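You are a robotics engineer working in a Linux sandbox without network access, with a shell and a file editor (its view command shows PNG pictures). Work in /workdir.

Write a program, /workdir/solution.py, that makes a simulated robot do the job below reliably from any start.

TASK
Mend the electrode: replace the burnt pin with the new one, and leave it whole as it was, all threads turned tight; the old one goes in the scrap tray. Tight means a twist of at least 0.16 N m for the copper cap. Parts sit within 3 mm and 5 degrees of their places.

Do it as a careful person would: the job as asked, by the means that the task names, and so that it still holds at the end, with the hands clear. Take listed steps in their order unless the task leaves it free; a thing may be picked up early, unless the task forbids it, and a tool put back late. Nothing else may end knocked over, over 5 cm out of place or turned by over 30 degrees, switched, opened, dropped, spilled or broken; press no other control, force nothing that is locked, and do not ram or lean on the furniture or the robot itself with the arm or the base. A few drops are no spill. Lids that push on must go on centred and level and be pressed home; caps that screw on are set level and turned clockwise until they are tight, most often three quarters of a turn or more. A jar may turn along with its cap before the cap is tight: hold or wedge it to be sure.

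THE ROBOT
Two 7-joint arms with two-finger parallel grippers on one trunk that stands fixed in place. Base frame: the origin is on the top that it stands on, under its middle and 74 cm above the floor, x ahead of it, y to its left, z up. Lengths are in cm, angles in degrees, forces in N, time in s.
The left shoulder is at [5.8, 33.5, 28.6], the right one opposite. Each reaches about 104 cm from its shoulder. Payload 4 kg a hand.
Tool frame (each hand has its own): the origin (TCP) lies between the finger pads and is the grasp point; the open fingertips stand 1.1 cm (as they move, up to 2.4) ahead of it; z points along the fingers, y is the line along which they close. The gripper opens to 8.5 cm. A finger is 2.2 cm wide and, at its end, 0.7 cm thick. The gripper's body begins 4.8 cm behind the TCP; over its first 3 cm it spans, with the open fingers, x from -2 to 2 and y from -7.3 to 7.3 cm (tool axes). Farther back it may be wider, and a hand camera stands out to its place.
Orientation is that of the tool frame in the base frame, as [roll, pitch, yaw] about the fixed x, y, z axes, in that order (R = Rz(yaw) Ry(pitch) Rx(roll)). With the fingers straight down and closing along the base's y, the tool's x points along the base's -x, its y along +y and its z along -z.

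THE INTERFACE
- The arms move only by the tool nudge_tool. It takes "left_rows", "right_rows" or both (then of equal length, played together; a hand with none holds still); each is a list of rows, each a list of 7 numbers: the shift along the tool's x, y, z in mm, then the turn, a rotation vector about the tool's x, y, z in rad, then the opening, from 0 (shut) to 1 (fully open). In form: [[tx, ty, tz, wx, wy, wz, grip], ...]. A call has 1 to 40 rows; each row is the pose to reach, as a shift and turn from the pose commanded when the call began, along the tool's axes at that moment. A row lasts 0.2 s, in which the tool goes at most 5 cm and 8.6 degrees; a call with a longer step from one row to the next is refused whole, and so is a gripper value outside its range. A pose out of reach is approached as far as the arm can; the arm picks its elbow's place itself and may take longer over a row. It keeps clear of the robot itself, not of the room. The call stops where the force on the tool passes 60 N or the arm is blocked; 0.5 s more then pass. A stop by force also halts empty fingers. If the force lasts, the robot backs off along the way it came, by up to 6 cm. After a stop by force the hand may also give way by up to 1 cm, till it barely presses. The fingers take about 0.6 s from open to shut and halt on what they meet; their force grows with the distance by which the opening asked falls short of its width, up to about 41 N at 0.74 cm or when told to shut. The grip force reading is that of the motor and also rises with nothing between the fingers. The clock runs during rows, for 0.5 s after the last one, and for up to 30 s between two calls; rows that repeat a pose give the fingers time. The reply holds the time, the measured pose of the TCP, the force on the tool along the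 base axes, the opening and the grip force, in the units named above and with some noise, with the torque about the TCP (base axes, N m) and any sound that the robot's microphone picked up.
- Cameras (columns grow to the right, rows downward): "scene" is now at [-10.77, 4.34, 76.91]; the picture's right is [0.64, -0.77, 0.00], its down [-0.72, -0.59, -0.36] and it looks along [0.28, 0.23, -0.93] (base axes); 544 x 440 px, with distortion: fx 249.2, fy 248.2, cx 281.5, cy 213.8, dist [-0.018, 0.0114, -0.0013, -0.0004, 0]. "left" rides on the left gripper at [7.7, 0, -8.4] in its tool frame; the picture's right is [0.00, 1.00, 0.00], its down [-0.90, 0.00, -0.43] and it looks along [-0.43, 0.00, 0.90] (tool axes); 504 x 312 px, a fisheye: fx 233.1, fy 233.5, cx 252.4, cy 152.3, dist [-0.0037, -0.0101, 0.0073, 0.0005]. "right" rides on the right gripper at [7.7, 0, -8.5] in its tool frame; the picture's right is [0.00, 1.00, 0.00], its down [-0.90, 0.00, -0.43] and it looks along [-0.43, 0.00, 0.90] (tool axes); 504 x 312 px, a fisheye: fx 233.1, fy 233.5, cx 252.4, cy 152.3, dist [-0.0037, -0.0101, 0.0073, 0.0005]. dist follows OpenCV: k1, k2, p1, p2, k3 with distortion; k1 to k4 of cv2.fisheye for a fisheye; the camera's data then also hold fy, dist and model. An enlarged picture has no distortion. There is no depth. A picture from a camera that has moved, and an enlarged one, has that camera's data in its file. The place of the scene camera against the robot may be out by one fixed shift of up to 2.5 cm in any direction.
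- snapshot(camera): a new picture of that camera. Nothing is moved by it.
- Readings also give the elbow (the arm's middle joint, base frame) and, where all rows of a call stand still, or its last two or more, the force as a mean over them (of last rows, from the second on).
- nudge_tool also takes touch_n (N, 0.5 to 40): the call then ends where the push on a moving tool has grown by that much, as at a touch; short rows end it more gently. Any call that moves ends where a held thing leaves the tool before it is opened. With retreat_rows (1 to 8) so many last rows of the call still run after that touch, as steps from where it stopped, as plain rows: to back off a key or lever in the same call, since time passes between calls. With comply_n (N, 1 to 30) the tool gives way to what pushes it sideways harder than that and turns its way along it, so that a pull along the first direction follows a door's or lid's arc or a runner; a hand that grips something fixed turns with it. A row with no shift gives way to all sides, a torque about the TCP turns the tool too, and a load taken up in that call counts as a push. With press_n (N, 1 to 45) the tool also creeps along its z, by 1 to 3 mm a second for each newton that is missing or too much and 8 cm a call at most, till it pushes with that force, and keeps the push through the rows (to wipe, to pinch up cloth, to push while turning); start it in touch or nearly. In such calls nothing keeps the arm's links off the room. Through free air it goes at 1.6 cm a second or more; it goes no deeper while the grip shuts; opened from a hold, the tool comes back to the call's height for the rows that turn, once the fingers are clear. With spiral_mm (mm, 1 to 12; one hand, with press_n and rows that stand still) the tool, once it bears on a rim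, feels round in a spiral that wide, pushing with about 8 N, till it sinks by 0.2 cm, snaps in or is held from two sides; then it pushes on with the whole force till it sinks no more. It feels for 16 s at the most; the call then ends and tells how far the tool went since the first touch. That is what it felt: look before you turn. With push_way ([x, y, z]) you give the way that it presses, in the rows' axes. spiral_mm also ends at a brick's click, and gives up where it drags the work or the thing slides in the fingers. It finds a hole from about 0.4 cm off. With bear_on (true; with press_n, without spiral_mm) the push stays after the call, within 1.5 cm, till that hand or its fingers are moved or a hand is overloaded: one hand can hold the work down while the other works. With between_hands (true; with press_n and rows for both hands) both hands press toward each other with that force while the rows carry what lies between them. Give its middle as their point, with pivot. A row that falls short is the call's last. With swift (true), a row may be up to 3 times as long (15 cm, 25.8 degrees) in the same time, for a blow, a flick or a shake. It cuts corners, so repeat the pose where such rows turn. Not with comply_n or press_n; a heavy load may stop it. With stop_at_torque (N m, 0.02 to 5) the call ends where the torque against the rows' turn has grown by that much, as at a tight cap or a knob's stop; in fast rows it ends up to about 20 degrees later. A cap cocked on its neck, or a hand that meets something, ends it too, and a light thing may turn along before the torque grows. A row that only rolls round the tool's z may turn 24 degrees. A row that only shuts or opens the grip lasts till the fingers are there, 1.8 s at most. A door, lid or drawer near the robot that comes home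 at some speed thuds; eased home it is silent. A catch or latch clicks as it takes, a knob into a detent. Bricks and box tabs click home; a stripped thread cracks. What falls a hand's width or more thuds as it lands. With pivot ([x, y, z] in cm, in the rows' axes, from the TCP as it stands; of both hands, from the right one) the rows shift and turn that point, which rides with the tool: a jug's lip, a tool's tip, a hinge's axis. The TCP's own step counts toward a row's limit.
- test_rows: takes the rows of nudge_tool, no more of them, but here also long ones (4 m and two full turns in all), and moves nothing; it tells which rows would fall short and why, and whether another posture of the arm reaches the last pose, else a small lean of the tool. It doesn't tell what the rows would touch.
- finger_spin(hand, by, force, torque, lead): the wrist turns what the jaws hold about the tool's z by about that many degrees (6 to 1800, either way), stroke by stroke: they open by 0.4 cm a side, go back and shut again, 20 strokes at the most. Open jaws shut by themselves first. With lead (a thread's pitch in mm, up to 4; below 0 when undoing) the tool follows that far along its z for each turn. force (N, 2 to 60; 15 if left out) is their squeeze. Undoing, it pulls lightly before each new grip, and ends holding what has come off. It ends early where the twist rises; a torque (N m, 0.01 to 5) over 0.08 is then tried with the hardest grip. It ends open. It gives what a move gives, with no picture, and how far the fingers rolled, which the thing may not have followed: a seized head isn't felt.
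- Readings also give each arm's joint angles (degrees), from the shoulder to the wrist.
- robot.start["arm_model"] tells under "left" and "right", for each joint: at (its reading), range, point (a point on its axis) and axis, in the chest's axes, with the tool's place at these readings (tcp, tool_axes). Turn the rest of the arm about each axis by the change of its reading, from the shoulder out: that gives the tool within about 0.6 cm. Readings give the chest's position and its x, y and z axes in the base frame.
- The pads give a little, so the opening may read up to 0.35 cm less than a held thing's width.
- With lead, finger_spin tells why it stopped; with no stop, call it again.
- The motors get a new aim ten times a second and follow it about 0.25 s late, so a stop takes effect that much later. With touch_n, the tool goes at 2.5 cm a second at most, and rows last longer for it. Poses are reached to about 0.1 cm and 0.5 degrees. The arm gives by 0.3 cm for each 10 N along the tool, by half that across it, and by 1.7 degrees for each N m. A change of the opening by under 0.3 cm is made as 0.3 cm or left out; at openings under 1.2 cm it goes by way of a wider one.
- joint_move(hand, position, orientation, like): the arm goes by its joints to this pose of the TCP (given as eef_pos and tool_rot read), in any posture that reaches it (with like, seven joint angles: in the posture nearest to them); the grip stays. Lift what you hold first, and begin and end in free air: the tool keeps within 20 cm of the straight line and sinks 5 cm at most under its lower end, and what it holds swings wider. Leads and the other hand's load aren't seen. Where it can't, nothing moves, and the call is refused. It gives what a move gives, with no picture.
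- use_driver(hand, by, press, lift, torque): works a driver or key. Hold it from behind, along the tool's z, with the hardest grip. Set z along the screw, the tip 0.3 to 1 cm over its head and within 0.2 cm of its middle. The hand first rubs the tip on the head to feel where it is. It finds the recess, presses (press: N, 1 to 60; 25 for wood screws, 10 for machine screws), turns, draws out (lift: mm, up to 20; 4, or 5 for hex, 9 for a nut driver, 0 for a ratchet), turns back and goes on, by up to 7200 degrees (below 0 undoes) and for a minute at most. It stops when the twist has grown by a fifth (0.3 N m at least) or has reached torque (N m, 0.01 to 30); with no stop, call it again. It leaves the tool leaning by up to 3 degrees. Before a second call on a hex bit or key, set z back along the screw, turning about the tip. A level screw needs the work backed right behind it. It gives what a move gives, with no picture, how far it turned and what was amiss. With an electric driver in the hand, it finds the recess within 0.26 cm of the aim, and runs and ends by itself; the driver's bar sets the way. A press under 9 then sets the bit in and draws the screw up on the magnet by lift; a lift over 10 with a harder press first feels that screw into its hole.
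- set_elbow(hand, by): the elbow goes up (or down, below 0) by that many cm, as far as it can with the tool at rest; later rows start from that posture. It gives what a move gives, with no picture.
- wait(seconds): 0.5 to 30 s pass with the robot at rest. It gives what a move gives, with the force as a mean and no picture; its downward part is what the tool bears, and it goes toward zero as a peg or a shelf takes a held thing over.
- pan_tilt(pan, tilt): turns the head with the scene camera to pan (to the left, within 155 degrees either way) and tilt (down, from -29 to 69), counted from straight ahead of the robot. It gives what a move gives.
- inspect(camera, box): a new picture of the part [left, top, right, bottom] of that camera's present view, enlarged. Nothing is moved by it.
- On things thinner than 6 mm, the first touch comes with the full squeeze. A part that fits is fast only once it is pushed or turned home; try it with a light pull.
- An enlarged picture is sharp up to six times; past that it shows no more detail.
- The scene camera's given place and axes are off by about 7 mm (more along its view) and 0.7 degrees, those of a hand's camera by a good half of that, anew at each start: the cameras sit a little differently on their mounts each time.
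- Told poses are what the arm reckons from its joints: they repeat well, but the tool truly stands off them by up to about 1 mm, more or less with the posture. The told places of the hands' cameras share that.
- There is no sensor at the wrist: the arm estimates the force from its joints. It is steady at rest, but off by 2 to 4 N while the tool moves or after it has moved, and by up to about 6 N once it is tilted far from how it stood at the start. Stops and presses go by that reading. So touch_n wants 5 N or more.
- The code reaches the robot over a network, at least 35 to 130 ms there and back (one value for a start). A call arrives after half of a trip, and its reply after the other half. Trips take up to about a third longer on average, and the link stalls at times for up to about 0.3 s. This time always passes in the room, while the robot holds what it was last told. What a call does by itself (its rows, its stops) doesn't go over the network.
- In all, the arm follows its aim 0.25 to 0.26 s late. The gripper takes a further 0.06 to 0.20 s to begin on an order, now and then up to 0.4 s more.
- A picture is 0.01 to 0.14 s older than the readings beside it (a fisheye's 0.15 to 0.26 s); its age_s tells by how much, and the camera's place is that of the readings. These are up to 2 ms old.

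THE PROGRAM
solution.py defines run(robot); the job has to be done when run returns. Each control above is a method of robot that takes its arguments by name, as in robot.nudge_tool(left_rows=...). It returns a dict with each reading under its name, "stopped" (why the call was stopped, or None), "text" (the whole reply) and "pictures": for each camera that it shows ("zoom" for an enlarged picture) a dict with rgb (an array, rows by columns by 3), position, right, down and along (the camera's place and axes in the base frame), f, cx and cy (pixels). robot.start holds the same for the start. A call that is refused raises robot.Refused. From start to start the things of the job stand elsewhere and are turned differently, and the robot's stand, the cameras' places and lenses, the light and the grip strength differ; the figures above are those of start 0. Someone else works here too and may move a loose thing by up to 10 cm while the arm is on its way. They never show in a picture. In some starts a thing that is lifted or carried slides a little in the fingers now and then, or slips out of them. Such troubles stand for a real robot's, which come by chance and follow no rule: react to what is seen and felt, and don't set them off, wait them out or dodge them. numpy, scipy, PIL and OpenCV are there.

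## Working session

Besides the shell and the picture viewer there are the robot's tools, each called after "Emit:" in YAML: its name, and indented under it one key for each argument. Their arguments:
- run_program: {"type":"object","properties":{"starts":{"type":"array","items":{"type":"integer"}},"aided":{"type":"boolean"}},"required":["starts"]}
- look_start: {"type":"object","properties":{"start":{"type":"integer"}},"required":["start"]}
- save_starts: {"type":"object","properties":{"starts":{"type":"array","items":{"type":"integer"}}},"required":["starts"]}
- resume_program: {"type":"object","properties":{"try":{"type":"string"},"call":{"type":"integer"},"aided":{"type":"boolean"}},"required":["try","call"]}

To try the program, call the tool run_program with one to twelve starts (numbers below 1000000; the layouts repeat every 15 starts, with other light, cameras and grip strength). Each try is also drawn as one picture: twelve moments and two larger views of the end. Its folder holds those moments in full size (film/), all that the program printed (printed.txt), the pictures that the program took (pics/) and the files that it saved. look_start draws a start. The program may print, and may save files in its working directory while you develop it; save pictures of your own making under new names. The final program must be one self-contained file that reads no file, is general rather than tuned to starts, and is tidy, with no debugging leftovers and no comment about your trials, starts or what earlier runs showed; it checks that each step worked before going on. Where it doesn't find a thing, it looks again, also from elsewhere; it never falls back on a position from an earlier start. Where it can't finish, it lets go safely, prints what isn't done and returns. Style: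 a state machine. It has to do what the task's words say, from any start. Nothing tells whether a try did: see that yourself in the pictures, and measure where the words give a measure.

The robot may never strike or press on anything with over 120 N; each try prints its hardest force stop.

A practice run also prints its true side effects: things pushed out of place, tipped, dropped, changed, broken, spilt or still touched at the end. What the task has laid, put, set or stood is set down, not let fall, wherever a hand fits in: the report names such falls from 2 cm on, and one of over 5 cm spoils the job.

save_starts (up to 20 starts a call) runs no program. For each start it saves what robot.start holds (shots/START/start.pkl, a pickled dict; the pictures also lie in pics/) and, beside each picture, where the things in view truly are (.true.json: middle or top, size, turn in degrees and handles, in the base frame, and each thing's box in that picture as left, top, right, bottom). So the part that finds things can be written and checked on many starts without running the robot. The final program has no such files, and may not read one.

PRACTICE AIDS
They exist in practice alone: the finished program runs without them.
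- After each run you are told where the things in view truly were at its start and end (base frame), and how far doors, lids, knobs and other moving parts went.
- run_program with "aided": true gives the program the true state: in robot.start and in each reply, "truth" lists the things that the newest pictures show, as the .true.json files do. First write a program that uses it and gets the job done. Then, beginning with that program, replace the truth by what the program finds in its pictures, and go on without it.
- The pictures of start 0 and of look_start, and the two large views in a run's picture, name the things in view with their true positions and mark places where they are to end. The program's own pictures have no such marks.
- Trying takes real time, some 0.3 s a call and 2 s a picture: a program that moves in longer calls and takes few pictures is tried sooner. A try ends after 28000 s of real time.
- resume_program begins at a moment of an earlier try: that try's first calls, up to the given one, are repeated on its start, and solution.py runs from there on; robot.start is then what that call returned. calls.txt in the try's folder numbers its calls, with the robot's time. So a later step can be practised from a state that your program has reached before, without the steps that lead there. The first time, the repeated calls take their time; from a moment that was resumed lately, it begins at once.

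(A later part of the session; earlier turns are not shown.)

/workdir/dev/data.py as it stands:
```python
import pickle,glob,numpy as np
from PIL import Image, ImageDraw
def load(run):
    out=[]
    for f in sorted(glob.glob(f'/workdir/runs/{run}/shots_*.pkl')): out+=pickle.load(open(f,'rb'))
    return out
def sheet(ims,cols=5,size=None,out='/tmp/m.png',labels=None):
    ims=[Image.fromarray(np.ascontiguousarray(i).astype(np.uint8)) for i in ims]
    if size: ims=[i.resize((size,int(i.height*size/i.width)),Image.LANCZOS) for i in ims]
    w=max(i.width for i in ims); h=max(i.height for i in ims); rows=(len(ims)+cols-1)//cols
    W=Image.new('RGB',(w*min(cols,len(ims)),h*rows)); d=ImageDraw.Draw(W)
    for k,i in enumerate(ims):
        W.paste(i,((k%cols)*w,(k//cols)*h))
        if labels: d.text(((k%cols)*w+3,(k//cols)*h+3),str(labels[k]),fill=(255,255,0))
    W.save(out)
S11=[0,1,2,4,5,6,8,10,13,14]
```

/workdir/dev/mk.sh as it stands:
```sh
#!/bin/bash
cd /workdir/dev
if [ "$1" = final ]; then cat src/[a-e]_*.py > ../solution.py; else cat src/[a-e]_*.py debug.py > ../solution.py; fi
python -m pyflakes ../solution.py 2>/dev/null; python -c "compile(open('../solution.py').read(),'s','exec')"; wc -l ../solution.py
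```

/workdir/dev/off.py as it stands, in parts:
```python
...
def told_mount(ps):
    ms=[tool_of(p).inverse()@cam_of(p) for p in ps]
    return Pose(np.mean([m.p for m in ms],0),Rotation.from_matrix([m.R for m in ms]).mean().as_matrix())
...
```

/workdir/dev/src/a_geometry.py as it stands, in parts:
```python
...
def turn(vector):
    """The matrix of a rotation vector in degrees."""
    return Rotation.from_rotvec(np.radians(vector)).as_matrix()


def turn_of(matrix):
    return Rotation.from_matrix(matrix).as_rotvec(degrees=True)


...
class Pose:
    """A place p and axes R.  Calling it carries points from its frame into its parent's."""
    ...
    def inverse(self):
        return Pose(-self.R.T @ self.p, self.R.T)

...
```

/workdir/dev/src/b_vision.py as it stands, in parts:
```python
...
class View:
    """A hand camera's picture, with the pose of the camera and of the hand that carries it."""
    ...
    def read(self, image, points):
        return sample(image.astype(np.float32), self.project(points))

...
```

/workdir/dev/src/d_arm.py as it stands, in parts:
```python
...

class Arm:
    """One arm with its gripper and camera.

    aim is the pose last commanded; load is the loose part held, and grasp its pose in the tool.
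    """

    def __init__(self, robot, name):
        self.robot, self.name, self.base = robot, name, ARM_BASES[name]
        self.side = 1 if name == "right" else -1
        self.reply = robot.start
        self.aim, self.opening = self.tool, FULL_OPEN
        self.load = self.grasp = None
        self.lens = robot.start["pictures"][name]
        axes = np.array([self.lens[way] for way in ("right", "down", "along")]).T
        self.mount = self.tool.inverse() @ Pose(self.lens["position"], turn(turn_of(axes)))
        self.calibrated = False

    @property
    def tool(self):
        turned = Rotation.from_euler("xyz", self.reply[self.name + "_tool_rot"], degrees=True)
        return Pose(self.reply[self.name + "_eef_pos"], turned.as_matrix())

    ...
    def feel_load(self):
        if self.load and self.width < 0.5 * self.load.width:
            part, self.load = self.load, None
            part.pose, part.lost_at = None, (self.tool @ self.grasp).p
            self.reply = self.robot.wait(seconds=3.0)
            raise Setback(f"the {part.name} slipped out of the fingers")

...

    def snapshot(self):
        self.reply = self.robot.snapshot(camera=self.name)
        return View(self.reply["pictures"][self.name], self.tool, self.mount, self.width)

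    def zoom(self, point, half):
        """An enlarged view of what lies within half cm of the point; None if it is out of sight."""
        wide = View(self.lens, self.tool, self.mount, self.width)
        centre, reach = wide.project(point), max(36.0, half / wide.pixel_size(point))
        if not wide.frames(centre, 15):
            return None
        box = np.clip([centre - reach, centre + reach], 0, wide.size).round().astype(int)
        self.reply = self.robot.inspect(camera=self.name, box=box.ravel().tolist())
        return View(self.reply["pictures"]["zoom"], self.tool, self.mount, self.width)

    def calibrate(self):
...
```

```bash
cd /workdir/dev; sed -n 1,420p src/e_job.py
```

```text
# ------------------------------------------------------------------------- looking and handling

# One way to do a step.  make() gives the tool's pose from what is known by then; the hand comes
# down to it from rise cm higher; then: further poses that must be free and within reach.
Option = namedtuple("Option", "cost make rise then", defaults=(0.0, ()))

LOOK_HEIGHT = 18.0
GOOD_FIT = 0.5


def pads_at(R, point, width, contact):
    """The tool pose with that tool point over the point, and the pads' lowest corner as low."""
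    lowest = fingertip(width) * R[2, 2] - 1.1 * abs(R[2, 0])
    return Pose([*(point - R @ contact)[:2], point[2] - lowest], R)


def slant_of(grasp):
    """How far a held part's axis is from pointing back along the fingers."""
    return np.degrees(np.arctan2(grasp.axis[0], -grasp.axis[2]))


class Handler:
    """Finds, picks up and puts down the loose parts, with one arm at a time."""

    def __init__(self, robot):
        self.arms = [Arm(robot, "right"), Arm(robot, "left")]
        self.arm = None
        self.cap = Part("copper cap", CAP, 3.0, 1.75, 0.6, 1.9)
        self.burnt = Part("burnt pin", PIN, 0.95, 1.31, 2.8, 3.8, "black")
        self.new = Part("new pin", PIN, 0.95, 1.31, 2.8, 3.8, "white")
        self.bench = Bench([self.cap, self.burnt, self.new])

    def use(self, arm):
        """Parks the other arm and brings this one over the bench."""
        if arm is not self.arm:
            for idle in [self.arm] if self.arm else [other for other in self.arms if other is not arm]:
                idle.park()
            self.arm = arm
            arm.swing_to([26.0, 0.0, 28.0], 0.0)
        if not arm.calibrated:
            arm.calibrate()

    # Planning

    def route(self, goal):
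        """Waypoints to the goal: up, across at the lowest height that is clear, and down."""
        arm = self.arm
        points = hand_points(arm.width)
        if arm.load:
            points = np.vstack([points, arm.grasp(arm.load.shape.cloud)])
        for z in np.arange(goal.p[2], 32.0, 1.5):
            start, end = arm.aim.at_height(max(z, arm.aim.p[2])), goal.at_height(z)
            swept = np.vstack([pose(points) for pose in [start] + arm.path(start, end, 2.0, 12.0)])
            gaps = self.bench.gaps(swept)
            if gaps[:-len(ROBOT_BLOCKS)].min() > 1.2 and gaps.min() > 0.0:
                return [start, end, goal]
        return None

    def strain(self, pose, points, but):
        """A cost for how near the hand comes to things and how awkward the pose is for the arm."""
        twist, placed = abs(self.arm.twist(pose)), pose(points)
        if twist > 150 or placed[:, 2].min() < 0.1:
            return np.inf
        gaps = self.bench.gaps(placed, but)
        if gaps.min() < 0.1:
            return np.inf
        wrist = np.linalg.norm((pose(-28.0 * UP) - self.arm.base)[:2])
        return ((np.maximum(1.5 - gaps, 0.0) ** 2).sum() + 0.6 * (twist / 150) ** 2
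                + 0.2 * max(25.0 - wrist, 0.0))

    def go_best(self, options, opening, but=None):
        """Takes the hand to the start of the best option that it can do; None if there is none."""
        arm, points = self.arm, hand_points(opening)
        options = list(options)
        poses = [option.make() for option in options]
        costs = np.array([option.cost + abs(arm.twist(pose) - arm.twist(arm.aim)) / 600
                          + max(self.strain(each, points, but) for each in (pose, *option.then))
                          for option, pose in zip(options, poses)] + [np.inf])
        marks = np.array([pose([[0.0, 0.0, -28.0], [9.0, 0.0, -9.0]]) for pose in poses])
        for _ in range(30):
            best = int(np.argmin(costs))
            if costs[best] == np.inf:
                break
            option, pose = options[best], poses[best]
            way = self.route(pose.shifted(UP * option.rise))
            if way and arm.reaches([*way, pose, *option.then]):
                for waypoint, step in zip(way, (2.0, 3.0, 2.0)):
                    if mismatch(arm.aim, waypoint) > 0.05:
                        arm.move(waypoint, step)
                return option
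            costs[best] = np.inf
            costs[:-1] += np.linalg.norm(marks - marks[best], axis=2).max(1) < 6.0
        return None

    def hover(self, place, azimuth=None, height=LOOK_HEIGHT):
        """Brings the camera over a place, on the side of that azimuth if it can; False if not."""
        azimuth = azimuth_of(self.arm.aim) if azimuth is None else azimuth
        inward = unit((np.array([22.0, 0.0, 0.0]) - place) * [1, 1, 0])
        poses = [(Pose(place + inward * back, tool_axes(azimuth + by)).at_height(height),
                  abs(by) / 60 + back / 4) for back in (0, 5, 10) for by in range(-180, 180, 30)]
        options = [Option(cost, lambda pose=pose: pose) for pose, cost in poses]
        return self.go_best(options, self.arm.width) is not None

    def lookouts(self, place):
        """Goes round a place and then all round the electrode, and yields a view at each stop."""
        centre, azimuth = self.bench.electrode.p, azimuth_of(self.arm.aim)
        stops = [(place, azimuth + by, LOOK_HEIGHT) for by in (0, 110, -110)]
        stops += [(centre + 13.0 * heading(way), by, 24.0)
                  for by in (0, 90 * self.arm.side) for way in (90, -90, 180, 0)]
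        for stop in stops:
            if self.hover(*stop):
                yield self.glance()

    # Looking

    def glance(self):
        """A wide view, from which the map of the bench and the tray's place are kept up."""
        view, bench = self.arm.snapshot(), self.bench
        if bench.tray is None or tray_shares(view, bench.tray)[1] > 0.12:
            bench.tray = tray_pose(view) or bench.tray
        bench.observe(view)
        return view

    def hiding(self, part):
        others = [(other.shape, other.pose) for other in self.bench.parts
                  if other.pose and other is not part]
        return others + [(BODY, self.bench.electrode)]

    def copper_blobs(self, view, part):
        """Rays to the copper patches that no known thing accounts for, the likeliest first."""
        others = [other.cloud() for other in self.bench.parts if other.pose and other is not part]
        mask = view.copper & ~view.hand_shadow() & ~view.shadow(others) & ~self.bench.electrode_shadow(view)
        expected = 12.0 if part is self.cap else 2.0
        ranked = []
        for ray, area in view.blobs(mask, part.heart):
            point, ratio = view.along(ray, part.heart), abs(np.log(area / expected))
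            away = np.linalg.norm(point - self.bench.electrode.p)
            if point[0] > -4.0 and away < 40.0 and ratio < 2.3:
                ranked.append((ratio + away / 20, ray))
        return [ray for _, ray in sorted(ranked, key=lambda item: item[0])]

    def identify(self, part, view, ray):
        """Whether the part rests, one way or another, where that ray of the view comes down."""
        close = self.arm.zoom(view.along(ray, part.heart + 0.5), 5.5)
        if close is None:
            return False
        tops = {self.bench.support(view.along(ray, z)) for z in (1.0, PLATE_TOP + 1.0)}
        shifts = lattice(span(0.9, 0.06), span(0.9, 0.06), [0.0])
        best, best_share = None, GOOD_FIT
        for turns in part.stances():
            for top in tops:
                heart = turns[0] @ (UP * part.heart)
                centre = view.along(ray, top + heart[2] - (part.shape.cloud @ turns[0].T)[:, 2].min())
                starts = [Pose(centre - R @ (UP * part.heart), R) for R in turns]
                pose, share = fit([close], part.shape, starts, shifts, part.spread(starts[0]),
                                  hiding=self.hiding(part), blur=2.5)
                if share > best_share and part.looks_right(close, pose):
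                    best, best_share = pose, share
            if best_share > GOOD_FIT + 0.15:
                break
        part.pose = best or part.pose
        return best is not None

    def recheck(self, part):
        """Whether the part is still about where it was; its pose is then made exact."""
        close = self.arm.zoom(part.middle(), 3.6)
        if close is None:
            return False
        shifts = lattice(span(0.5, 0.04), span(0.5, 0.04), [0.0])
        pose, share = fit([close], part.shape, [part.pose], shifts, part.spread(part.pose),
                          hiding=self.hiding(part))
        if share > GOOD_FIT - 0.1:
            part.pose = pose
        return share > GOOD_FIT - 0.1

    def see_on_electrode(self, part):
        """Whether the part sits on the electrode, seated or not; its pose is then made exact."""
        seat = self.bench.electrode.p + UP * (CAP_SEAT if part is self.cap else PIN_SEAT)
        close = self.arm.zoom(seat + UP * 2.5, 3.8)
        if close is None:
            return False
        starts = [Pose(seat, R) for R in part.stances()[0]]
        shifts = lattice(span(0.18, 0.06), span(0.18, 0.06), np.arange(-0.12, 2.2, 0.06))
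        pose, share = fit([close], part.shape, starts, shifts, part.spread(starts[0]),
                          hiding=self.hiding(part))
        if share > GOOD_FIT and part.looks_right(close, pose):
            part.pose = pose
            return True
        return False

    def spot(self, part, view):
        """Whether the part can be made out from where the hand is now."""
        place = part.pose.p if part.pose else part.lost_at
        if place is not None and np.linalg.norm((place - self.bench.electrode.p)[:2]) < 3.0:
            if self.see_on_electrode(part):
                return True
        elif part.pose and self.recheck(part):
            return True
        part.pose, part.lost_at = None, place
        return any(self.identify(part, view, ray) for ray in self.copper_blobs(view, part)[:3])

    def find(self, part):
        place = part.pose.p if part.pose else part.lost_at
        views = self.lookouts(self.bench.electrode.p if place is None else place)
        if not any(self.spot(part, view) for view in views):
            raise Setback(f"the {part.name} is nowhere to be seen")

    def find_tray(self):
        place = (self.bench.tray or self.bench.electrode).p
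        for view in self.lookouts(place):
            pose = tray_pose(view)
            if pose:
                self.bench.tray = pose
                return view
        raise Setback("the scrap tray is nowhere to be seen")

    def see_grasp(self):
        """Measures how the load sits in the fingers now, as it may have slid."""
        arm, shape = self.arm, self.arm.load.shape
        close = arm.zoom((arm.tool @ arm.grasp)(UP * shape.length / 2), 3.2)
        arm.feel_load()
        axes, start = turn(UP * azimuth_of(close.tool)), close.tool @ arm.grasp
        sideways = 0.02 + 0.1 * abs(close.tool.R[2, 0]) if shape is PIN else 0.2
        shifts = lattice(span(sideways, 0.05), [0.0], np.arange(-1.6, 0.4, 0.04)) @ axes.T
        pose, share = fit([close], shape, [start], shifts, [sideways, 0.02, 0.5, 0.3, 0.4, 0.5], axes)
        if share < 0.45:
            middle = UP * shape.length / 2
            turns = [turn(axes[:, 1] * by) @ start.R for by in range(-24, 25, 4)]
            starts = [Pose(start(middle) - R @ middle, R) for R in turns]
            shifts = lattice(span(0.6, 0.06), [0.0], np.arange(-1.6, 0.4, 0.06)) @ axes.T
            loose, better = fit([close], shape, starts, shifts, [0.1, 0.02, 0.5, 0.3, 2.0, 0.5], axes)
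            pose, share = (loose, better) if better > share + 0.1 else (pose, share)
        if share > 0.3:
            arm.grasp = close.tool.inverse() @ pose

    # Picking up

    def grip_pose(self, part, azimuth, lean):
        """The tool pose for a grip; the azimuth counts from the part's own direction, if any."""
        pose, tip = part.pose, fingertip(part.width)
        if 30 < pose.tilt < 150:
            R = tool_axes(bearing(pose.axis) + azimuth, lean)
            point = pose(UP * part.hold_lying) - UP * 0.8 * part.shape.radius.max()
            return pads_at(R, point, part.width, [-np.clip(R[2, 0] / 0.3, -1, 1) * 1.1, 0.0, tip])
        R = tool_axes(azimuth + (bearing(pose.R[:, 0]) if part is self.cap else 0.0), lean)
        point = pose(UP * (part.hold_upright if pose.tilt < 90 else 2.3))
        return pads_at(R, point, part.width, [0.0, 0.0, tip - 1.0])

    def grips(self, part):
        """The ways to take the part.  One that lies is taken aslant, so that it can be stood up."""
        if 30 < part.pose.tilt < 150:
            leans = {0: 0.0, 25: 0.5, 50: 1.0} if part is self.burnt else {50: 0.0, 40: 0.6, 0: 5.0, 20: 5.5}
            ways = [(cost, 180, lean) for lean, cost in leans.items()]
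            ways += [(cost + 0.7 * (lean > 0), 0, -lean) for lean, cost in leans.items()]
        else:
            leans = (45, -45) if part.pose.tilt > 90 else (0, 15, -15, 30, -30)
            ways = [(abs(lean) / 12, azimuth, lean) for lean in leans
                    for azimuth in range(0, 360, 60 if part is self.cap else 20)]
        rise = part.cloud()[:, 2].max() + 1.5 - part.pose.p[2] - (0 if part.pose.tilt > 30 else part.hold_upright)
        for cost, azimuth, lean in ways:
            make = partial(self.grip_pose, part, azimuth, lean)
            pose = make()
            sight = segment(pose(self.arm.mount.p), part.middle(), 15)[0]
            blind = BODY.holds(self.bench.electrode.inverse()(sight), -1.0).any()
            yield Option(cost + 1.5 * (blind and not self.bench.on_electrode(part.pose)),
                         make, max(rise, 3.0) + 1.0, [pose.shifted(UP * 9.0)])

    def hold(self, part):
        """Takes note that the shut fingers hold the part, centred and squared between them."""
        arm = self.arm
        grasp = arm.tool.inverse() @ part.pose
        spin = 30.0 if arm.width > part.width + 0.25 else 0.0
        R = turn([0.0, -slant_of(grasp), 0.0]) @ np.diag([1.0, -1.0, -1.0]) @ turn(UP * spin)
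        arm.load, arm.grasp, part.pose = part, Pose(grasp.p * [1, 0, 1], R), None

    def pick_up(self, part):
        """Takes the part from where it was just seen; False if this arm can't get at it."""
        arm, opening = self.arm, part.width + 1.7
        arm.grip(opening)
        option = self.go_best(self.grips(part), opening, part)
        if option is None:
            return False
        on_electrode = self.bench.on_electrode(part.pose)
        if not on_electrode and not self.recheck(part):
            raise Setback(f"the {part.name} is no longer where it was")
        arm.move(option.make().shifted(UP * (option.rise - 1.0)), 1.5, within=0.08)
        if not arm.lower(option.make(), 8.0, 0.25):
            raise Setback(f"the hand met something on its way down to the {part.name}")
        if not on_electrode and not self.recheck(part):
            raise Setback(f"the {part.name} is no longer where it was")
        if mismatch(arm.tool, option.make()) > 0.06:
            arm.move(option.make(), 0.3, within=0.06)
        arm.grip(0.0)
        if not part.width - 0.25 < arm.width < 2 * part.shape.radius.max() + 0.6:
            raise Setback(f"the fingers missed the {part.name}")
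        self.hold(part)
        self.lift(NECK_TOP if on_electrode and part is not self.cap else 11.9 if on_electrode else 2.0)
        return True

    def lift(self, top):
        """Draws the load slowly straight up till it is well above that height."""
        arm = self.arm
        lowest = (arm.aim @ arm.grasp)(arm.load.shape.cloud)[:, 2].min()
        arm.move(arm.aim.shifted(UP * max(top + 1.6 - lowest, 1.0)), 0.7)
        self.see_grasp()

    # Putting down

    def put_pose(self, point, azimuth, tilt):
        """The tool pose that rests the load at the point, tilted toward the azimuth."""
        shape = self.arm.load.shape
        R = tool_axes(azimuth, slant_of(self.arm.grasp) - tilt)
        load = Pose(R=R) @ self.arm.grasp
        middle = load.p + heading(azimuth) * np.sign(tilt) * shape.length / 2
        return Pose([*(point - middle)[:2], point[2] - load(shape.cloud)[:, 2].min()], R)

    def puts(self, point, tilts, rise, cost=0.0):
        """The ways to put the load at the point; tilts gives each allowed tilt its cost."""
        for tilt, more in tilts.items():
            lean = abs(wrap(slant_of(self.arm.grasp) - tilt))
            for azimuth in range(0, 360, 20) if lean < 58 else ():
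                yield Option(cost + more + lean / 60, partial(self.put_pose, point, azimuth, tilt), rise)

    def carry(self, options):
        """Brings the load over its place and returns the option taken."""
        option = self.go_best(options, self.arm.width + 1.5)
        if option is None:
            raise Setback(f"there is no way to put the {self.arm.load.name} down")
        self.see_grasp()
        return option

    def touch_down(self, option, near, force):
        """Lines the load up near its place and lowers it; False if it sticks on the way."""
        goal = option.make()
        self.arm.move(goal.shifted(UP * near), 1.0, within=0.04)
        return self.arm.lower(goal.shifted(UP * -0.2), force, 0.45)

    def let_go(self):
        """Opens the fingers and draws the hand up out of the way."""
        arm = self.arm
        if arm.load:
            arm.load.pose, arm.load = arm.tool @ arm.grasp, None
        arm.grip(arm.width + 1.5)
        arm.move(arm.aim.shifted(UP * 5.0), 1.0)

    def set_down(self):
        """Stands the load on a free spot, or lays it there if it is held too far aslant."""
        part, upright = self.arm.load, abs(slant_of(self.arm.grasp)) < 58
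        options = []
        for spot, cost in self.bench.spots(part):
            options += self.puts(spot, {0: 0.0} if upright else {90: 0.0, -90: 0.0}, 4.5, cost)
        if not upright:
            options = [self.with_next_grip(option, part) for option in options]
        if not self.touch_down(self.carry(options), 0.8, 6.0):
            self.bench.mark_taken((self.arm.tool @ self.arm.grasp).p)
            raise Setback(f"the {part.name} met something above the bench")
        self.let_go()
        if upright:
            part.pose = Pose(part.pose.p * [1, 1, 0], turn(UP * bearing(part.pose.R[:, 0])))
        else:
            part.pose, part.lost_at = None, part.pose.p

    def with_next_grip(self, option, part):
        """The option, on the terms that the part can be taken aslant from where it lays it."""
        part.pose = option.make() @ self.arm.grasp
        grip, part.pose = self.grip_pose(part, 180, 50), None
        return option._replace(then=[grip.shifted(UP * 0.3)])


# ---------------------------------------------------------------------------- the state machine

class Job(Handler):
    """Each state is a method that does one step and returns the name of the next state.

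    A state that meets a setback is followed by the one that AFTER_SETBACK names, if the hand is
    empty, or else by itself; the states that take a part all begin by looking where it is.
    """

    AFTER_SETBACK = {"stow_cap": "unscrew", "scrap": "take_burnt", "insert": "take_new",
                     "put_cap": "take_cap", "tighten": "take_cap"}
    MAX_VISITS = 8

    def __init__(self, robot):
        super().__init__(robot)
        self.worker = None
        self.scrapped = self.seated = self.tight = self.resisted = False
        self.misses = 0

    def survey(self):
        self.use(self.arms[0])
        for y, azimuth in ((8, 0), (-10, 0), (22, 0), (8, 70), (-8, 70)):
            if self.hover(np.array([21.0, y, 0.0]), azimuth, 26.0) and self.spot_electrode(self.glance()):
                break
        else:
            raise Setback("the electrode is nowhere to be seen")
        if self.bench.tray is None:
            self.find_tray()
        self.worker = max(self.arms, key=lambda arm: min(
            np.linalg.norm(self.bench.electrode.p - arm.base) - 5.0,
            np.linalg.norm(self.bench.tray.p - arm.base)))
        return "measure"

    def spot_electrode(self, view):
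        blobs = view.blobs(view.copper & ~view.hand_shadow(), 7.0)
        for ray, area in sorted(blobs, key=lambda blob: abs(np.log(blob[1] / 18.0)))[:3]:
            point = view.along(ray, 7.0)
            close = self.arm.zoom(point, 6.0) if area > 6.0 and point[0] > 3.0 else None
            if close:
                shifts = lattice(span(2.5, 0.06), span(2.5, 0.06), [0.0])
                pose, share = fit([close], WHOLE, [Pose(point * [1, 1, 0])], shifts, [0.5, 0.5, 0, 0, 0, 0])
                if share > GOOD_FIT:
                    self.place_electrode(plate_pose(view, pose.p))
                    return True
        return False

    def place_electrode(self, pose):
        self.bench.electrode = pose
        self.cap.pose, self.burnt.pose = pose.shifted(UP * CAP_SEAT), pose.shifted(UP * PIN_SEAT)
```

```bash
cd /workdir/dev; sed -n '421,$p' src/e_job.py; cat debug.py
```

```text
    def measure(self):
        """Fixes the electrode's axis from three sides, and makes sure that the new pin is there."""
        self.use(self.worker)
        electrode, views = self.bench.electrode, []
        middle = bearing(electrode.p - self.arm.base)
        for by in (-120, 0, 120):
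            if self.hover(electrode.p, middle + by * self.arm.side, 16.0):
                views.append(self.arm.zoom(electrode.p + UP * 8.0, 3.8))
                view = self.glance()
                if self.new.pose is None:
                    self.spot(self.new, view)
        if not views:
            raise Setback("the electrode is out of reach")
        shifts = lattice(span(0.6, 0.03), span(0.6, 0.03), [0.0])
        pose, share = fit(views, WHOLE, [electrode], shifts, [0.5, 0.5, 0.1, 0, 0, 0])
        if share < GOOD_FIT:
            return "survey"
        self.place_electrode(pose.at_height(0.0))
        if self.new.pose is None:
            self.find(self.new)
        return "unscrew"

    def straddle_cap(self, stroke):
        """Lowers the open fingers beside two flats of the cap, where such strokes are free."""
        arm, cap = self.arm, self.cap
        cap.pose = Pose(self.bench.electrode.p + UP * cap.pose.p[2], turn(UP * bearing(cap.pose.R[:, 0])))
        arm.grip(4.5)
        starts = [self.grip_pose(cap, azimuth, 0.0) for azimuth in range(0, 360, 60)]
        option = self.go_best([Option(0.0, lambda start=start: start, 6.5,
                                      [start.rolled(stroke * share) for share in (0.33, 0.67, 1.0)])
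                               for start in starts if abs(arm.twist(start) - stroke) < 150], 4.5, cap)
        if option is None:
            raise Setback("the hand can't turn round the cap")
        arm.move(option.make().shifted(UP * 3.2), 1.5, within=0.08)
        if not arm.lower(option.make(), 8.0, 0.25):
            raise Setback("the hand met something on its way down to the cap")
        arm.move(option.make(), 0.3, within=0.05)

    def grip_flats(self, opening):
        self.arm.grip(opening)
        if abs(self.arm.width - self.cap.width) > 0.15:
            raise Setback("the fingers are not on the cap's flats")

    def unscrew(self):
        """Turns the cap back, stroke by stroke, till it follows a light pull."""
        self.use(self.worker)
        self.find(self.cap)
        if not self.bench.on_electrode(self.cap.pose):
            return "take_burnt"
        arm = self.arm
        self.straddle_cap(-120.0)
        for _ in range(15):
            self.grip_flats(0.0)
            low = arm.tool.p[2]
            if not arm.roll(-120.0):
                raise Setback("the cap does not turn")
            turned = arm.aim
            arm.play([turned.shifted(UP * 0.4)] * 3)
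            if arm.tool.p[2] - low > 0.3:
                self.cap.pose = arm.tool @ Pose(UP * (fingertip(arm.width) + self.cap.hold_upright),
                                                np.diag([1.0, -1.0, -1.0]))
                self.hold(self.cap)
                self.lift(PIN_SEAT + PIN.length)
                return "stow_cap"
            arm.play([turned.shifted(UP * PITCH / 3)])
            arm.grip(4.5)
            arm.roll(120.0)
        raise Setback("the cap does not come off")

    def stow_cap(self):
        self.set_down()
        return "take_burnt"

    def fetch(self, part):
        """Picks the part up, with the other arm if the working one can't get at it."""
        for arm in sorted(self.arms, key=lambda arm: arm is not self.worker):
            if arm is not self.arm:
                self.use(arm)
                self.find(part)
            if self.pick_up(part):
                return
        raise Setback(f"neither hand can get at the {part.name}")

    def must_regrip(self):
        return self.arm is not self.worker or abs(slant_of(self.arm.grasp)) > 33

    def scrap_in_tray(self):
        """Whether a look into the tray shows a pin's collar lying there."""
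        view = self.find_tray()
        return any(self.bench.in_tray(view.along(ray, 1.1)) for ray in self.copper_blobs(view, self.burnt))

    def take_burnt(self):
        self.use(self.worker)
        if self.burnt.pose is None and self.scrap_in_tray():
            self.scrapped = True
            return "finish" if self.tight else "take_new"
        self.scrapped = False
        self.find(self.burnt)
        self.fetch(self.burnt)
        return "scrap"

    def scrap(self):
        """Rests the burnt pin on the tray's floor, lying or well tilted, and lets go."""
        self.find_tray()
        tray = self.bench.tray
        tilts = {90: 0.0, -90: 0.0, 70: 0.3, -70: 0.3, 50: 0.5, -50: 0.5, 40: 1.2, -40: 1.2}
        options = [option for along in (0.0, -2.0, 2.0)
                   for option in self.puts(tray([0.0, along, TRAY_FLOOR]), tilts, 5.0, abs(along) / 6)]
        option = self.carry(options)
        self.check_tray(tray)
        if not self.touch_down(option, 1.0, 6.0):
            raise Setback("the burnt pin met something above the tray's floor")
        self.check_tray(tray)
        self.let_go()
        self.burnt.pose, self.burnt.lost_at = None, tray.p
        return "take_burnt"

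    def check_tray(self, tray):
        red, other = tray_shares(self.arm.snapshot(), tray)
        if other > 0.35 * (red + other):
            raise Setback("the scrap tray is no longer where it was")

    def take_new(self):
        self.use(self.worker)
        self.find(self.new)
        pose = self.new.pose
        self.seated = self.bench.on_electrode(pose) and pose.p[2] < PIN_SEAT + 0.3 and pose.tilt < 5
        if self.seated:
            self.misses = 0
            return "take_cap"
        self.fetch(self.new)
        return "insert"

    def put_on_electrode(self, height, clear):
        """Lowers the load down the electrode's axis to that height, feeling for it if it sticks."""
        arm, part = self.arm, self.arm.load
        option = self.carry(self.puts(self.bench.electrode.p + UP * height, {0: 0.0}, clear + 2.0 - height))
        if not self.touch_down(option, clear + 0.4 - height, 7.0):
            way = (arm.aim.R.T @ -UP).tolist()
            arm.play([arm.aim] * 2, press_n=10.0, spiral_mm=4.0, push_way=way)
            self.see_grasp()
            if (arm.tool @ arm.grasp).p[2] > height + 0.35:
                self.lift(clear)
                self.remeasure()
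                raise Setback(f"the {part.name} does not go down on the electrode")
        self.let_go()

    def remeasure(self):
        """Fixes the electrode's axis anew from beside it, with the arm as it is now."""
        arm, electrode = self.arm, self.bench.electrode
        arm.move(arm.aim.shifted(-3.5 * heading(azimuth_of(arm.aim))), 2.0)
        close = arm.zoom(electrode.p + UP * 7.0, 3.8)
        hiding = [(arm.load.shape, arm.tool @ arm.grasp)] + self.hiding(None)[:-1]
        shifts = lattice(span(0.4, 0.03), span(0.4, 0.03), [0.0])
        pose, share = fit([close], BODY, [electrode], shifts, [0.3, 0.3, 0, 0, 0, 0], hiding=hiding)
        if share > GOOD_FIT:
            self.bench.electrode = pose

    def insert(self):
        if self.must_regrip():
            self.set_down()
        else:
            self.put_on_electrode(PIN_SEAT, NECK_TOP)
        return "take_new"

    def take_cap(self):
        self.use(self.worker)
        self.find(self.cap)
        pose = self.cap.pose
        level = pose.p[2] < THREAD_START + 0.35 and pose.tilt < 3
        if self.bench.on_electrode(pose) and (level or pose.p[2] < THREAD_START - 0.05):
            return "tighten"
        self.fetch(self.cap)
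        return "put_cap"

    def put_cap(self):
        self.resisted = False
        if self.must_regrip():
            self.set_down()
        else:
            self.put_on_electrode(THREAD_START, PIN_SEAT + PIN.length)
        return "take_cap"

    def meets_resistance(self, angle, step):
        """Turns the cap on; True if the twist rises or the flats begin to wedge the jaws apart."""
        width = self.arm.width
        return not self.arm.roll(angle, step, stop_at_torque=0.4) or self.arm.width > width + 0.08

    def tighten(self):
        """Screws the cap on till it resists.  It is tight if, down on its seat, it resists at once."""
        arm = self.arm
        if self.resisted:
            self.resisted = False
            self.tight = self.cap.pose.p[2] < CAP_SEAT + 0.2
            return "take_burnt" if self.tight else "unscrew"
        foot = self.cap.pose.p[2]
        self.straddle_cap(120.0)
        for stroke in range(11):
            self.grip_flats(2.7)
            arm.play([arm.aim.shifted(UP * -0.12)])
            first = 0.0 if stroke else 20.0
            self.resisted = stroke == 0 and self.meets_resistance(first, 2.5)
            if self.resisted or self.meets_resistance(120.0 - first, 10.0):
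                break
            sunk = np.clip(foot - CAP_SEAT, 0.0, PITCH / 3)
            foot -= sunk
            arm.play([arm.aim.shifted(UP * (0.12 - sunk))])
            arm.grip(4.5)
            arm.roll(-120.0)
        self.let_go()
        return "take_cap"

    def finish(self):
        self.clear_hands()
        print("Done: the new pin is in, the cap is tight and the burnt pin lies in the scrap tray.")
        return None

    def recover(self, state):
        """Frees the fingers unless they carry something, and names the state to go on with."""
        arm = self.arm
        if arm and arm.load:
            return state if state in self.AFTER_SETBACK else {
                self.cap: "put_cap" if self.seated else "stow_cap", self.burnt: "scrap", self.new: "insert"}[arm.load]
        if arm and arm.opening < arm.width - 0.1:
            self.let_go()
        return self.AFTER_SETBACK.get(state, state)

    def clear_hands(self):
        if self.arm and self.arm.aim.p[2] < 24.0:
            self.arm.move(self.arm.aim.at_height(24.0), 2.0)

    def give_up(self, robot):
        """Puts down what is held, draws the hand back and tells what is left to do."""
        for step in (self.set_down, self.set_down, self.clear_hands):
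            try:
                if step == self.clear_hands or (self.arm and self.arm.load):
                    step()
            except (Setback, robot.Refused) as trouble:
                print(f"While stopping: {trouble}")
        steps = {"the burnt pin is not in the scrap tray": self.scrapped,
                 "the new pin is not in the electrode": self.seated,
                 "the cap is not screwed on tight": self.tight}
        print("Not finished: " + "; ".join(step for step, done in steps.items() if not done) + ".")


def run(robot):
    job = Job(robot)
    state, failed, visits = "survey", False, Counter()
    while state:
        visits[state] += 1
        if visits[state] > job.MAX_VISITS:
            job.give_up(robot)
            return
        try:
            if failed:
                failed, state = False, job.recover(state)
            state = getattr(job, state)()
        except (Setback, robot.Refused) as trouble:
            print(f"{state}: {trouble}")
            failed = True


# ---- development only
import builtins as _b, time as _time, traceback as _tb, sys as _sys, pickle as _pk
_log=open('log.txt','w'); _n=[0]; _last={}
def _l(*a): _b.print(*a,file=_log,flush=True)
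def print(*a): _l('PRINT',*a); _b.print(*[str(x)[:110] for x in a])
def _f(v,n=2): return '['+' '.join('%.*f'%(n,x) for x in np.ravel(v))+']'
_fit=fit
def fit(views,shape,starts,shifts,spread,axes=np.eye(3),hiding=(),**kw):
    t=_time.process_time(); pose,share=_fit(views,shape,starts,shifts,spread,axes,hiding,**kw); _n[0]+=1
    who=_sys._getframe(1).f_code.co_name; name=[k for k in('CAP','PIN','BODY','WHOLE','OPEN_PADS') if globals()[k] is shape][0]
    extra=''
    if who=='see_grasp': g=views[0].tool.inverse()@pose; extra='grasp %s slant %.1f'%(_f(g.p),slant_of(g))
    mid=pose(UP*getattr(shape,'length',0)/2)
    tr=[t_ for t_ in _last.get('truth') or [] if t_['name'] in {'CAP':['copper cap'],'PIN':['pin','burnt pin']}.get(name,[])]
    if tr:
        t_=min(tr,key=lambda t_:np.linalg.norm(mid-t_['centre'])); extra+=' ERR %s tilt %s %s'%(_f(mid-t_['centre']),t_['tilt'],t_['name'])
    _l('FIT',_n[0],who,name,'q%.2f'%share,_f(pose.p),'tilt %.1f yaw %.0f'%(pose.tilt,bearing(pose.R[:,0])),extra,'%.1fs'%(_time.process_time()-t))
    im=np.ascontiguousarray(views[0].picture['rgb']).astype(np.uint8).copy()
    for u in Outline(views[0],shape,pose,hiding).pixels: cv2.circle(im,(int(round(u[0]*16)),int(round(u[1]*16))),14,(0,255,255),-1,cv2.LINE_AA,4)
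    cv2.imwrite('fit_%03d.jpg'%_n[0],im[...,::-1])
    return pose,share
class _Robot:
    def __init__(s,r): s.r=r; s.start=r.start; s.Refused=r.Refused; s.k=0
    def __getattr__(s,name):
        def call(**kw):
            try: r=getattr(s.r,name)(**kw)
            except s.Refused as e: _l('REFUSED',name,str(e)[:200]); raise
            s.k+=1
            if name=='test_rows': _l('  test',r['text'][:170].replace('\n',' ')); return r
            if 'truth' in r and r.get('pictures'): _last['truth']=r['truth']
            h=kw.get('hand') or kw.get('camera') or ('left' if 'left_rows' in kw else 'right')
            if name in('inspect','snapshot'): _l('  %d %s'%(s.k,name)); return r
            P=Pose(r[h+'_eef_pos'],Rotation.from_euler('xyz',r[h+'_tool_rot'],degrees=True).as_matrix())
            ex=' | '.join(l.split('; the commanded')[0][:200] for l in r['text'].split('\n') if not l.startswith(('left_','right_','clock','chest','head','stops so')) and 'joints allow' not in l)
            _l('  %d t%.0f %s %s%s az%.1f ln%.1f F%s Tz%.2f w%.2f gf%.0f'%(s.k,r['clock'],name[:5],h[0],_f(P.p),wrap(azimuth_of(P)),lean_of(P),_f(r[h+'_force'],0),r[h+'_torque'][2],r[h+'_grip_width'],r[h+'_gripper_force']),*[k for k in kw if not k.endswith('rows') and name=='nudge_tool'],('>> '+ex) if ex else '')
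            return r
        return call
def _state(name):
    f=getattr(Job,name)
    def g(self,*a): _l('STATE',name); return f(self,*a)
    setattr(Job,name,g)
for _s in 'survey measure unscrew stow_cap take_burnt scrap take_new insert take_cap put_cap tighten finish recover'.split(): _state(_s)
_lr=Part.looks_right
def _looks(self,view,pose):
    ok=_lr(self,view,pose)
    if self.shaft: _l('   colour',self.name,ok,'light %.2f'%np.median(view.read(view.light,pose(np.vstack([circle(0.2,z,6) for z in (4.4,4.7,5.0)])))))
    elif not ok: _l('   colour cap False')
    return ok
Part.looks_right=_looks
_run=run
def run(robot):
    try: _run(_Robot(robot))
    except Exception: _l(_tb.format_exc()); raise
```

```bash
cd /workdir/dev; cat off.py | head -70; cat lg.sh; ls /workdir/runs | tail -5
```

```text
# offline helpers
import numpy as np, pickle, cv2, glob
for f in sorted(glob.glob('/workdir/dev/src/[abc]_*.py')): exec(compile(open(f).read(),f,'exec'))
from data import load, sheet, S11
def tool_of(p): return Pose(p['tcp'],Rotation.from_euler('xyz',p['rot'],degrees=True).as_matrix())
def cam_of(p):
    u,_,vt=np.linalg.svd(np.array([p['right'],p['down'],p['along']]).T); return Pose(p['position'],u@vt)
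def told_mount(ps):
    ms=[tool_of(p).inverse()@cam_of(p) for p in ps]
    return Pose(np.mean([m.p for m in ms],0),Rotation.from_matrix([m.R for m in ms]).mean().as_matrix())
def view_of(p,mount): return View(p,tool_of(p),mount,float(p['width']))
def truth(p,name):
    t=[t for t in p['truth'] if t['name']==name]; return t[0] if t else None
def draw(view,shape,pose,hiding=(),im=None):
    im=np.ascontiguousarray(view.picture['rgb']).copy() if im is None else im
    for u in Outline(view,shape,pose,hiding).pixels: cv2.circle(im,(int(round(u[0]*16)),int(round(u[1]*16))),14,(0,255,255),-1,cv2.LINE_AA,4)
    return im
def view_of(p,mount,told=None):
    return View(p,tool_of(p) if told is None else cam_of(p)@told.inverse(),mount,float(p['width']))
def ba(obs,val,sig,reaches):
    """obs: list of (keys, fn(val)->(view,shape,pose,hiding)); val/sig dicts name->float"""
    names=list(val); idx={n:i for i,n in enumerate(names)}; v0=dict(val); S=np.array([sig[n] for n in names])
    for reach in reaches:
        rows=[]
        for keys,fn in obs:
            view,shape,pose,hid=fn(val); o=Outline(view,shape,pose,hid)
            if len(o.points)<5: continue
            eye=pose.inverse()(view.camera.p); allp,_=shape.edges(eye)
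            sel=[int(np.argmin(np.linalg.norm(allp-q,axis=1))) for q in o.points]
            J=np.zeros((len(sel),len(names)))
            for k in keys:
                w=dict(val); w[k]+=1e-4; v2,s2,p2,_=fn(w); a=s2.edges(eye)[0]
                if len(a)!=len(allp): continue
                J[:,idx[k]]=((v2.project(p2(a[sel]))-o.pixels)*o.normals).sum(1)/1e-4
            e,w=o.match(reach); rows.append((J,e,w))
        J,e,w=(np.concatenate(x) for x in zip(*rows)); d=np.zeros(len(names)); sf=np.array([val[n]-v0[n] for n in names])
        for _ in range(4):
            t=w/(1+((e-J@d)/(.3*reach))**2)/4
            A=J.T@(J*t[:,None])+np.diag(1/S**2); d=np.linalg.solve(A,J.T@(t*e)-sf/S**2)
        for n in names: val[n]+=d[idx[n]]
        print('reach',reach,'inl',((np.abs(e-J@d)<1.2)*w).mean().round(3),'med',np.median(np.abs(e-J@d)[w>.5]).round(2))
    return val
def calib(s,M):
    vs=[View(p,Pose(),M,8.5) for p in s if p['tag'] in('fl','fr')]
    ax=M.R
    shifts=lattice(span(1.0,.06),span(1.0,.06),span(1.5,.15))@ax.T
    Q,q=fit(vs,OPEN_PADS,[Pose()],shifts,[.5,.5,.5,.4,.4,.4],blur=3.0)
    Q,q=refine(vs,OPEN_PADS,Q,[.5,.5,.5,.4,.4,.4])
    return Q.inverse()@M,q
#!/bin/bash
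sed 's/ q \[.*//; s/; the commanded pose.*//; s/rot \[[^]]*, \([^],]*\)\]/az \1/' /workdir/runs/$1/log.txt | cut -c1-170
014_start5
014_start7
014_start9
015_start1
016_start1
```

```bash
cd /workdir/dev; python - <<'EOF'
import re
p='src/d_arm.py'; s=open(p).read()
s=s.replace('''        axes = np.array([self.lens[way] for way in ("right", "down", "along")]).T
        self.mount = self.tool.inverse() @ Pose(self.lens["position"], turn(turn_of(axes)))
        self.calibrated = False
''','''        self.mount = self.told_mount = self.tool.inverse() @ told_place(self.lens)
        self.calibrated = False
''')
s=s.replace('''class Arm:
''','''def told_place(picture):
    axes = np.array([picture[way] for way in ("right", "down", "along")]).T
    return Pose(picture["position"], turn(turn_of(axes)))


class Arm:
''')
s=s.replace('''    def snapshot(self):
        self.reply = self.robot.snapshot(camera=self.name)
        return View(self.reply["pictures"][self.name], self.tool, self.mount, self.width)
''','''    def view(self, picture):
        return View(picture, told_place(picture) @ self.told_mount.inverse(), self.mount, self.width)

    def snapshot(self):
        return self.view(self.robot.snapshot(camera=self.name)["pictures"][self.name])
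''')
s=s.replace('''        self.reply = self.robot.inspect(camera=self.name, box=box.ravel().tolist())
        return View(self.reply["pictures"]["zoom"], self.tool, self.mount, self.width)
''','''        return self.view(self.robot.inspect(camera=self.name, box=box.ravel().tolist())["pictures"]["zoom"])
''')
open(p,'w').write(s)
p='src/e_job.py'; s=open(p).read()
s=s.replace("        arm.feel_load()\n        axes, start","        axes, start")
s=s.replace("        self.misses = 0\n\n    def survey","\n    def survey").replace("            self.misses = 0\n","")
open(p,'w').write(s)
EOF
grep -n misses src/*.py; ./mk.sh
```

```text
1538 ../solution.py
```

Emit:
run_program:
  starts: [1]
  aided: true

```text
start 1: the program ran to its end; ended at 329 s after 243 calls; force stops 0; side effects: none; picture: runs/017_start1/film.png
truly, at the start (base frame, cm): pin middle [18.5, 1.3, 2.8], turned -58.0 degrees; copper cap middle [14.5, 8.0, 8.5], turned 90.0 degrees; burnt pin middle [14.5, 8.0, 9.1], turned 90.0 degrees; scrap top [15.5, -8.0, 0.4], turned 90.0 degrees; scrap tray middle [15.5, -8.0, 1.4], turned 90.0 degrees; pin stand middle [16.5, 23.0, 0.8], turned 90.0 degrees
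truly, at the end (base frame, cm): pin middle [18.5, 1.3, 2.8], turned -58.0 degrees; copper cap middle [22.8, 12.1, 1.8], turned 70.0 degrees; burnt pin middle [22.9, 6.2, 2.8], turned 51.0 degrees; scrap top [15.5, -8.0, 0.4], turned 90.0 degrees; scrap tray middle [15.5, -8.0, 1.4], turned 90.0 degrees; pin stand middle [16.5, 23.0, 0.8], turned 90.0 degrees
scrap: the scrap tray is no longer where it was
scrap: the scrap tray is no longer where it was
scrap: the scrap tray is no longer where it was
scrap: the scrap tray is no longer where it was
scrap: the scrap tray is no longer where it was
scrap: the scrap tray is no longer where it was
scrap: the scrap tray is no longer where it was
scrap: the scrap tray is no longer where it was
Not finished: the burnt pin is not in the scrap tray; the new pin is not in the electrode; the cap is not scre
```

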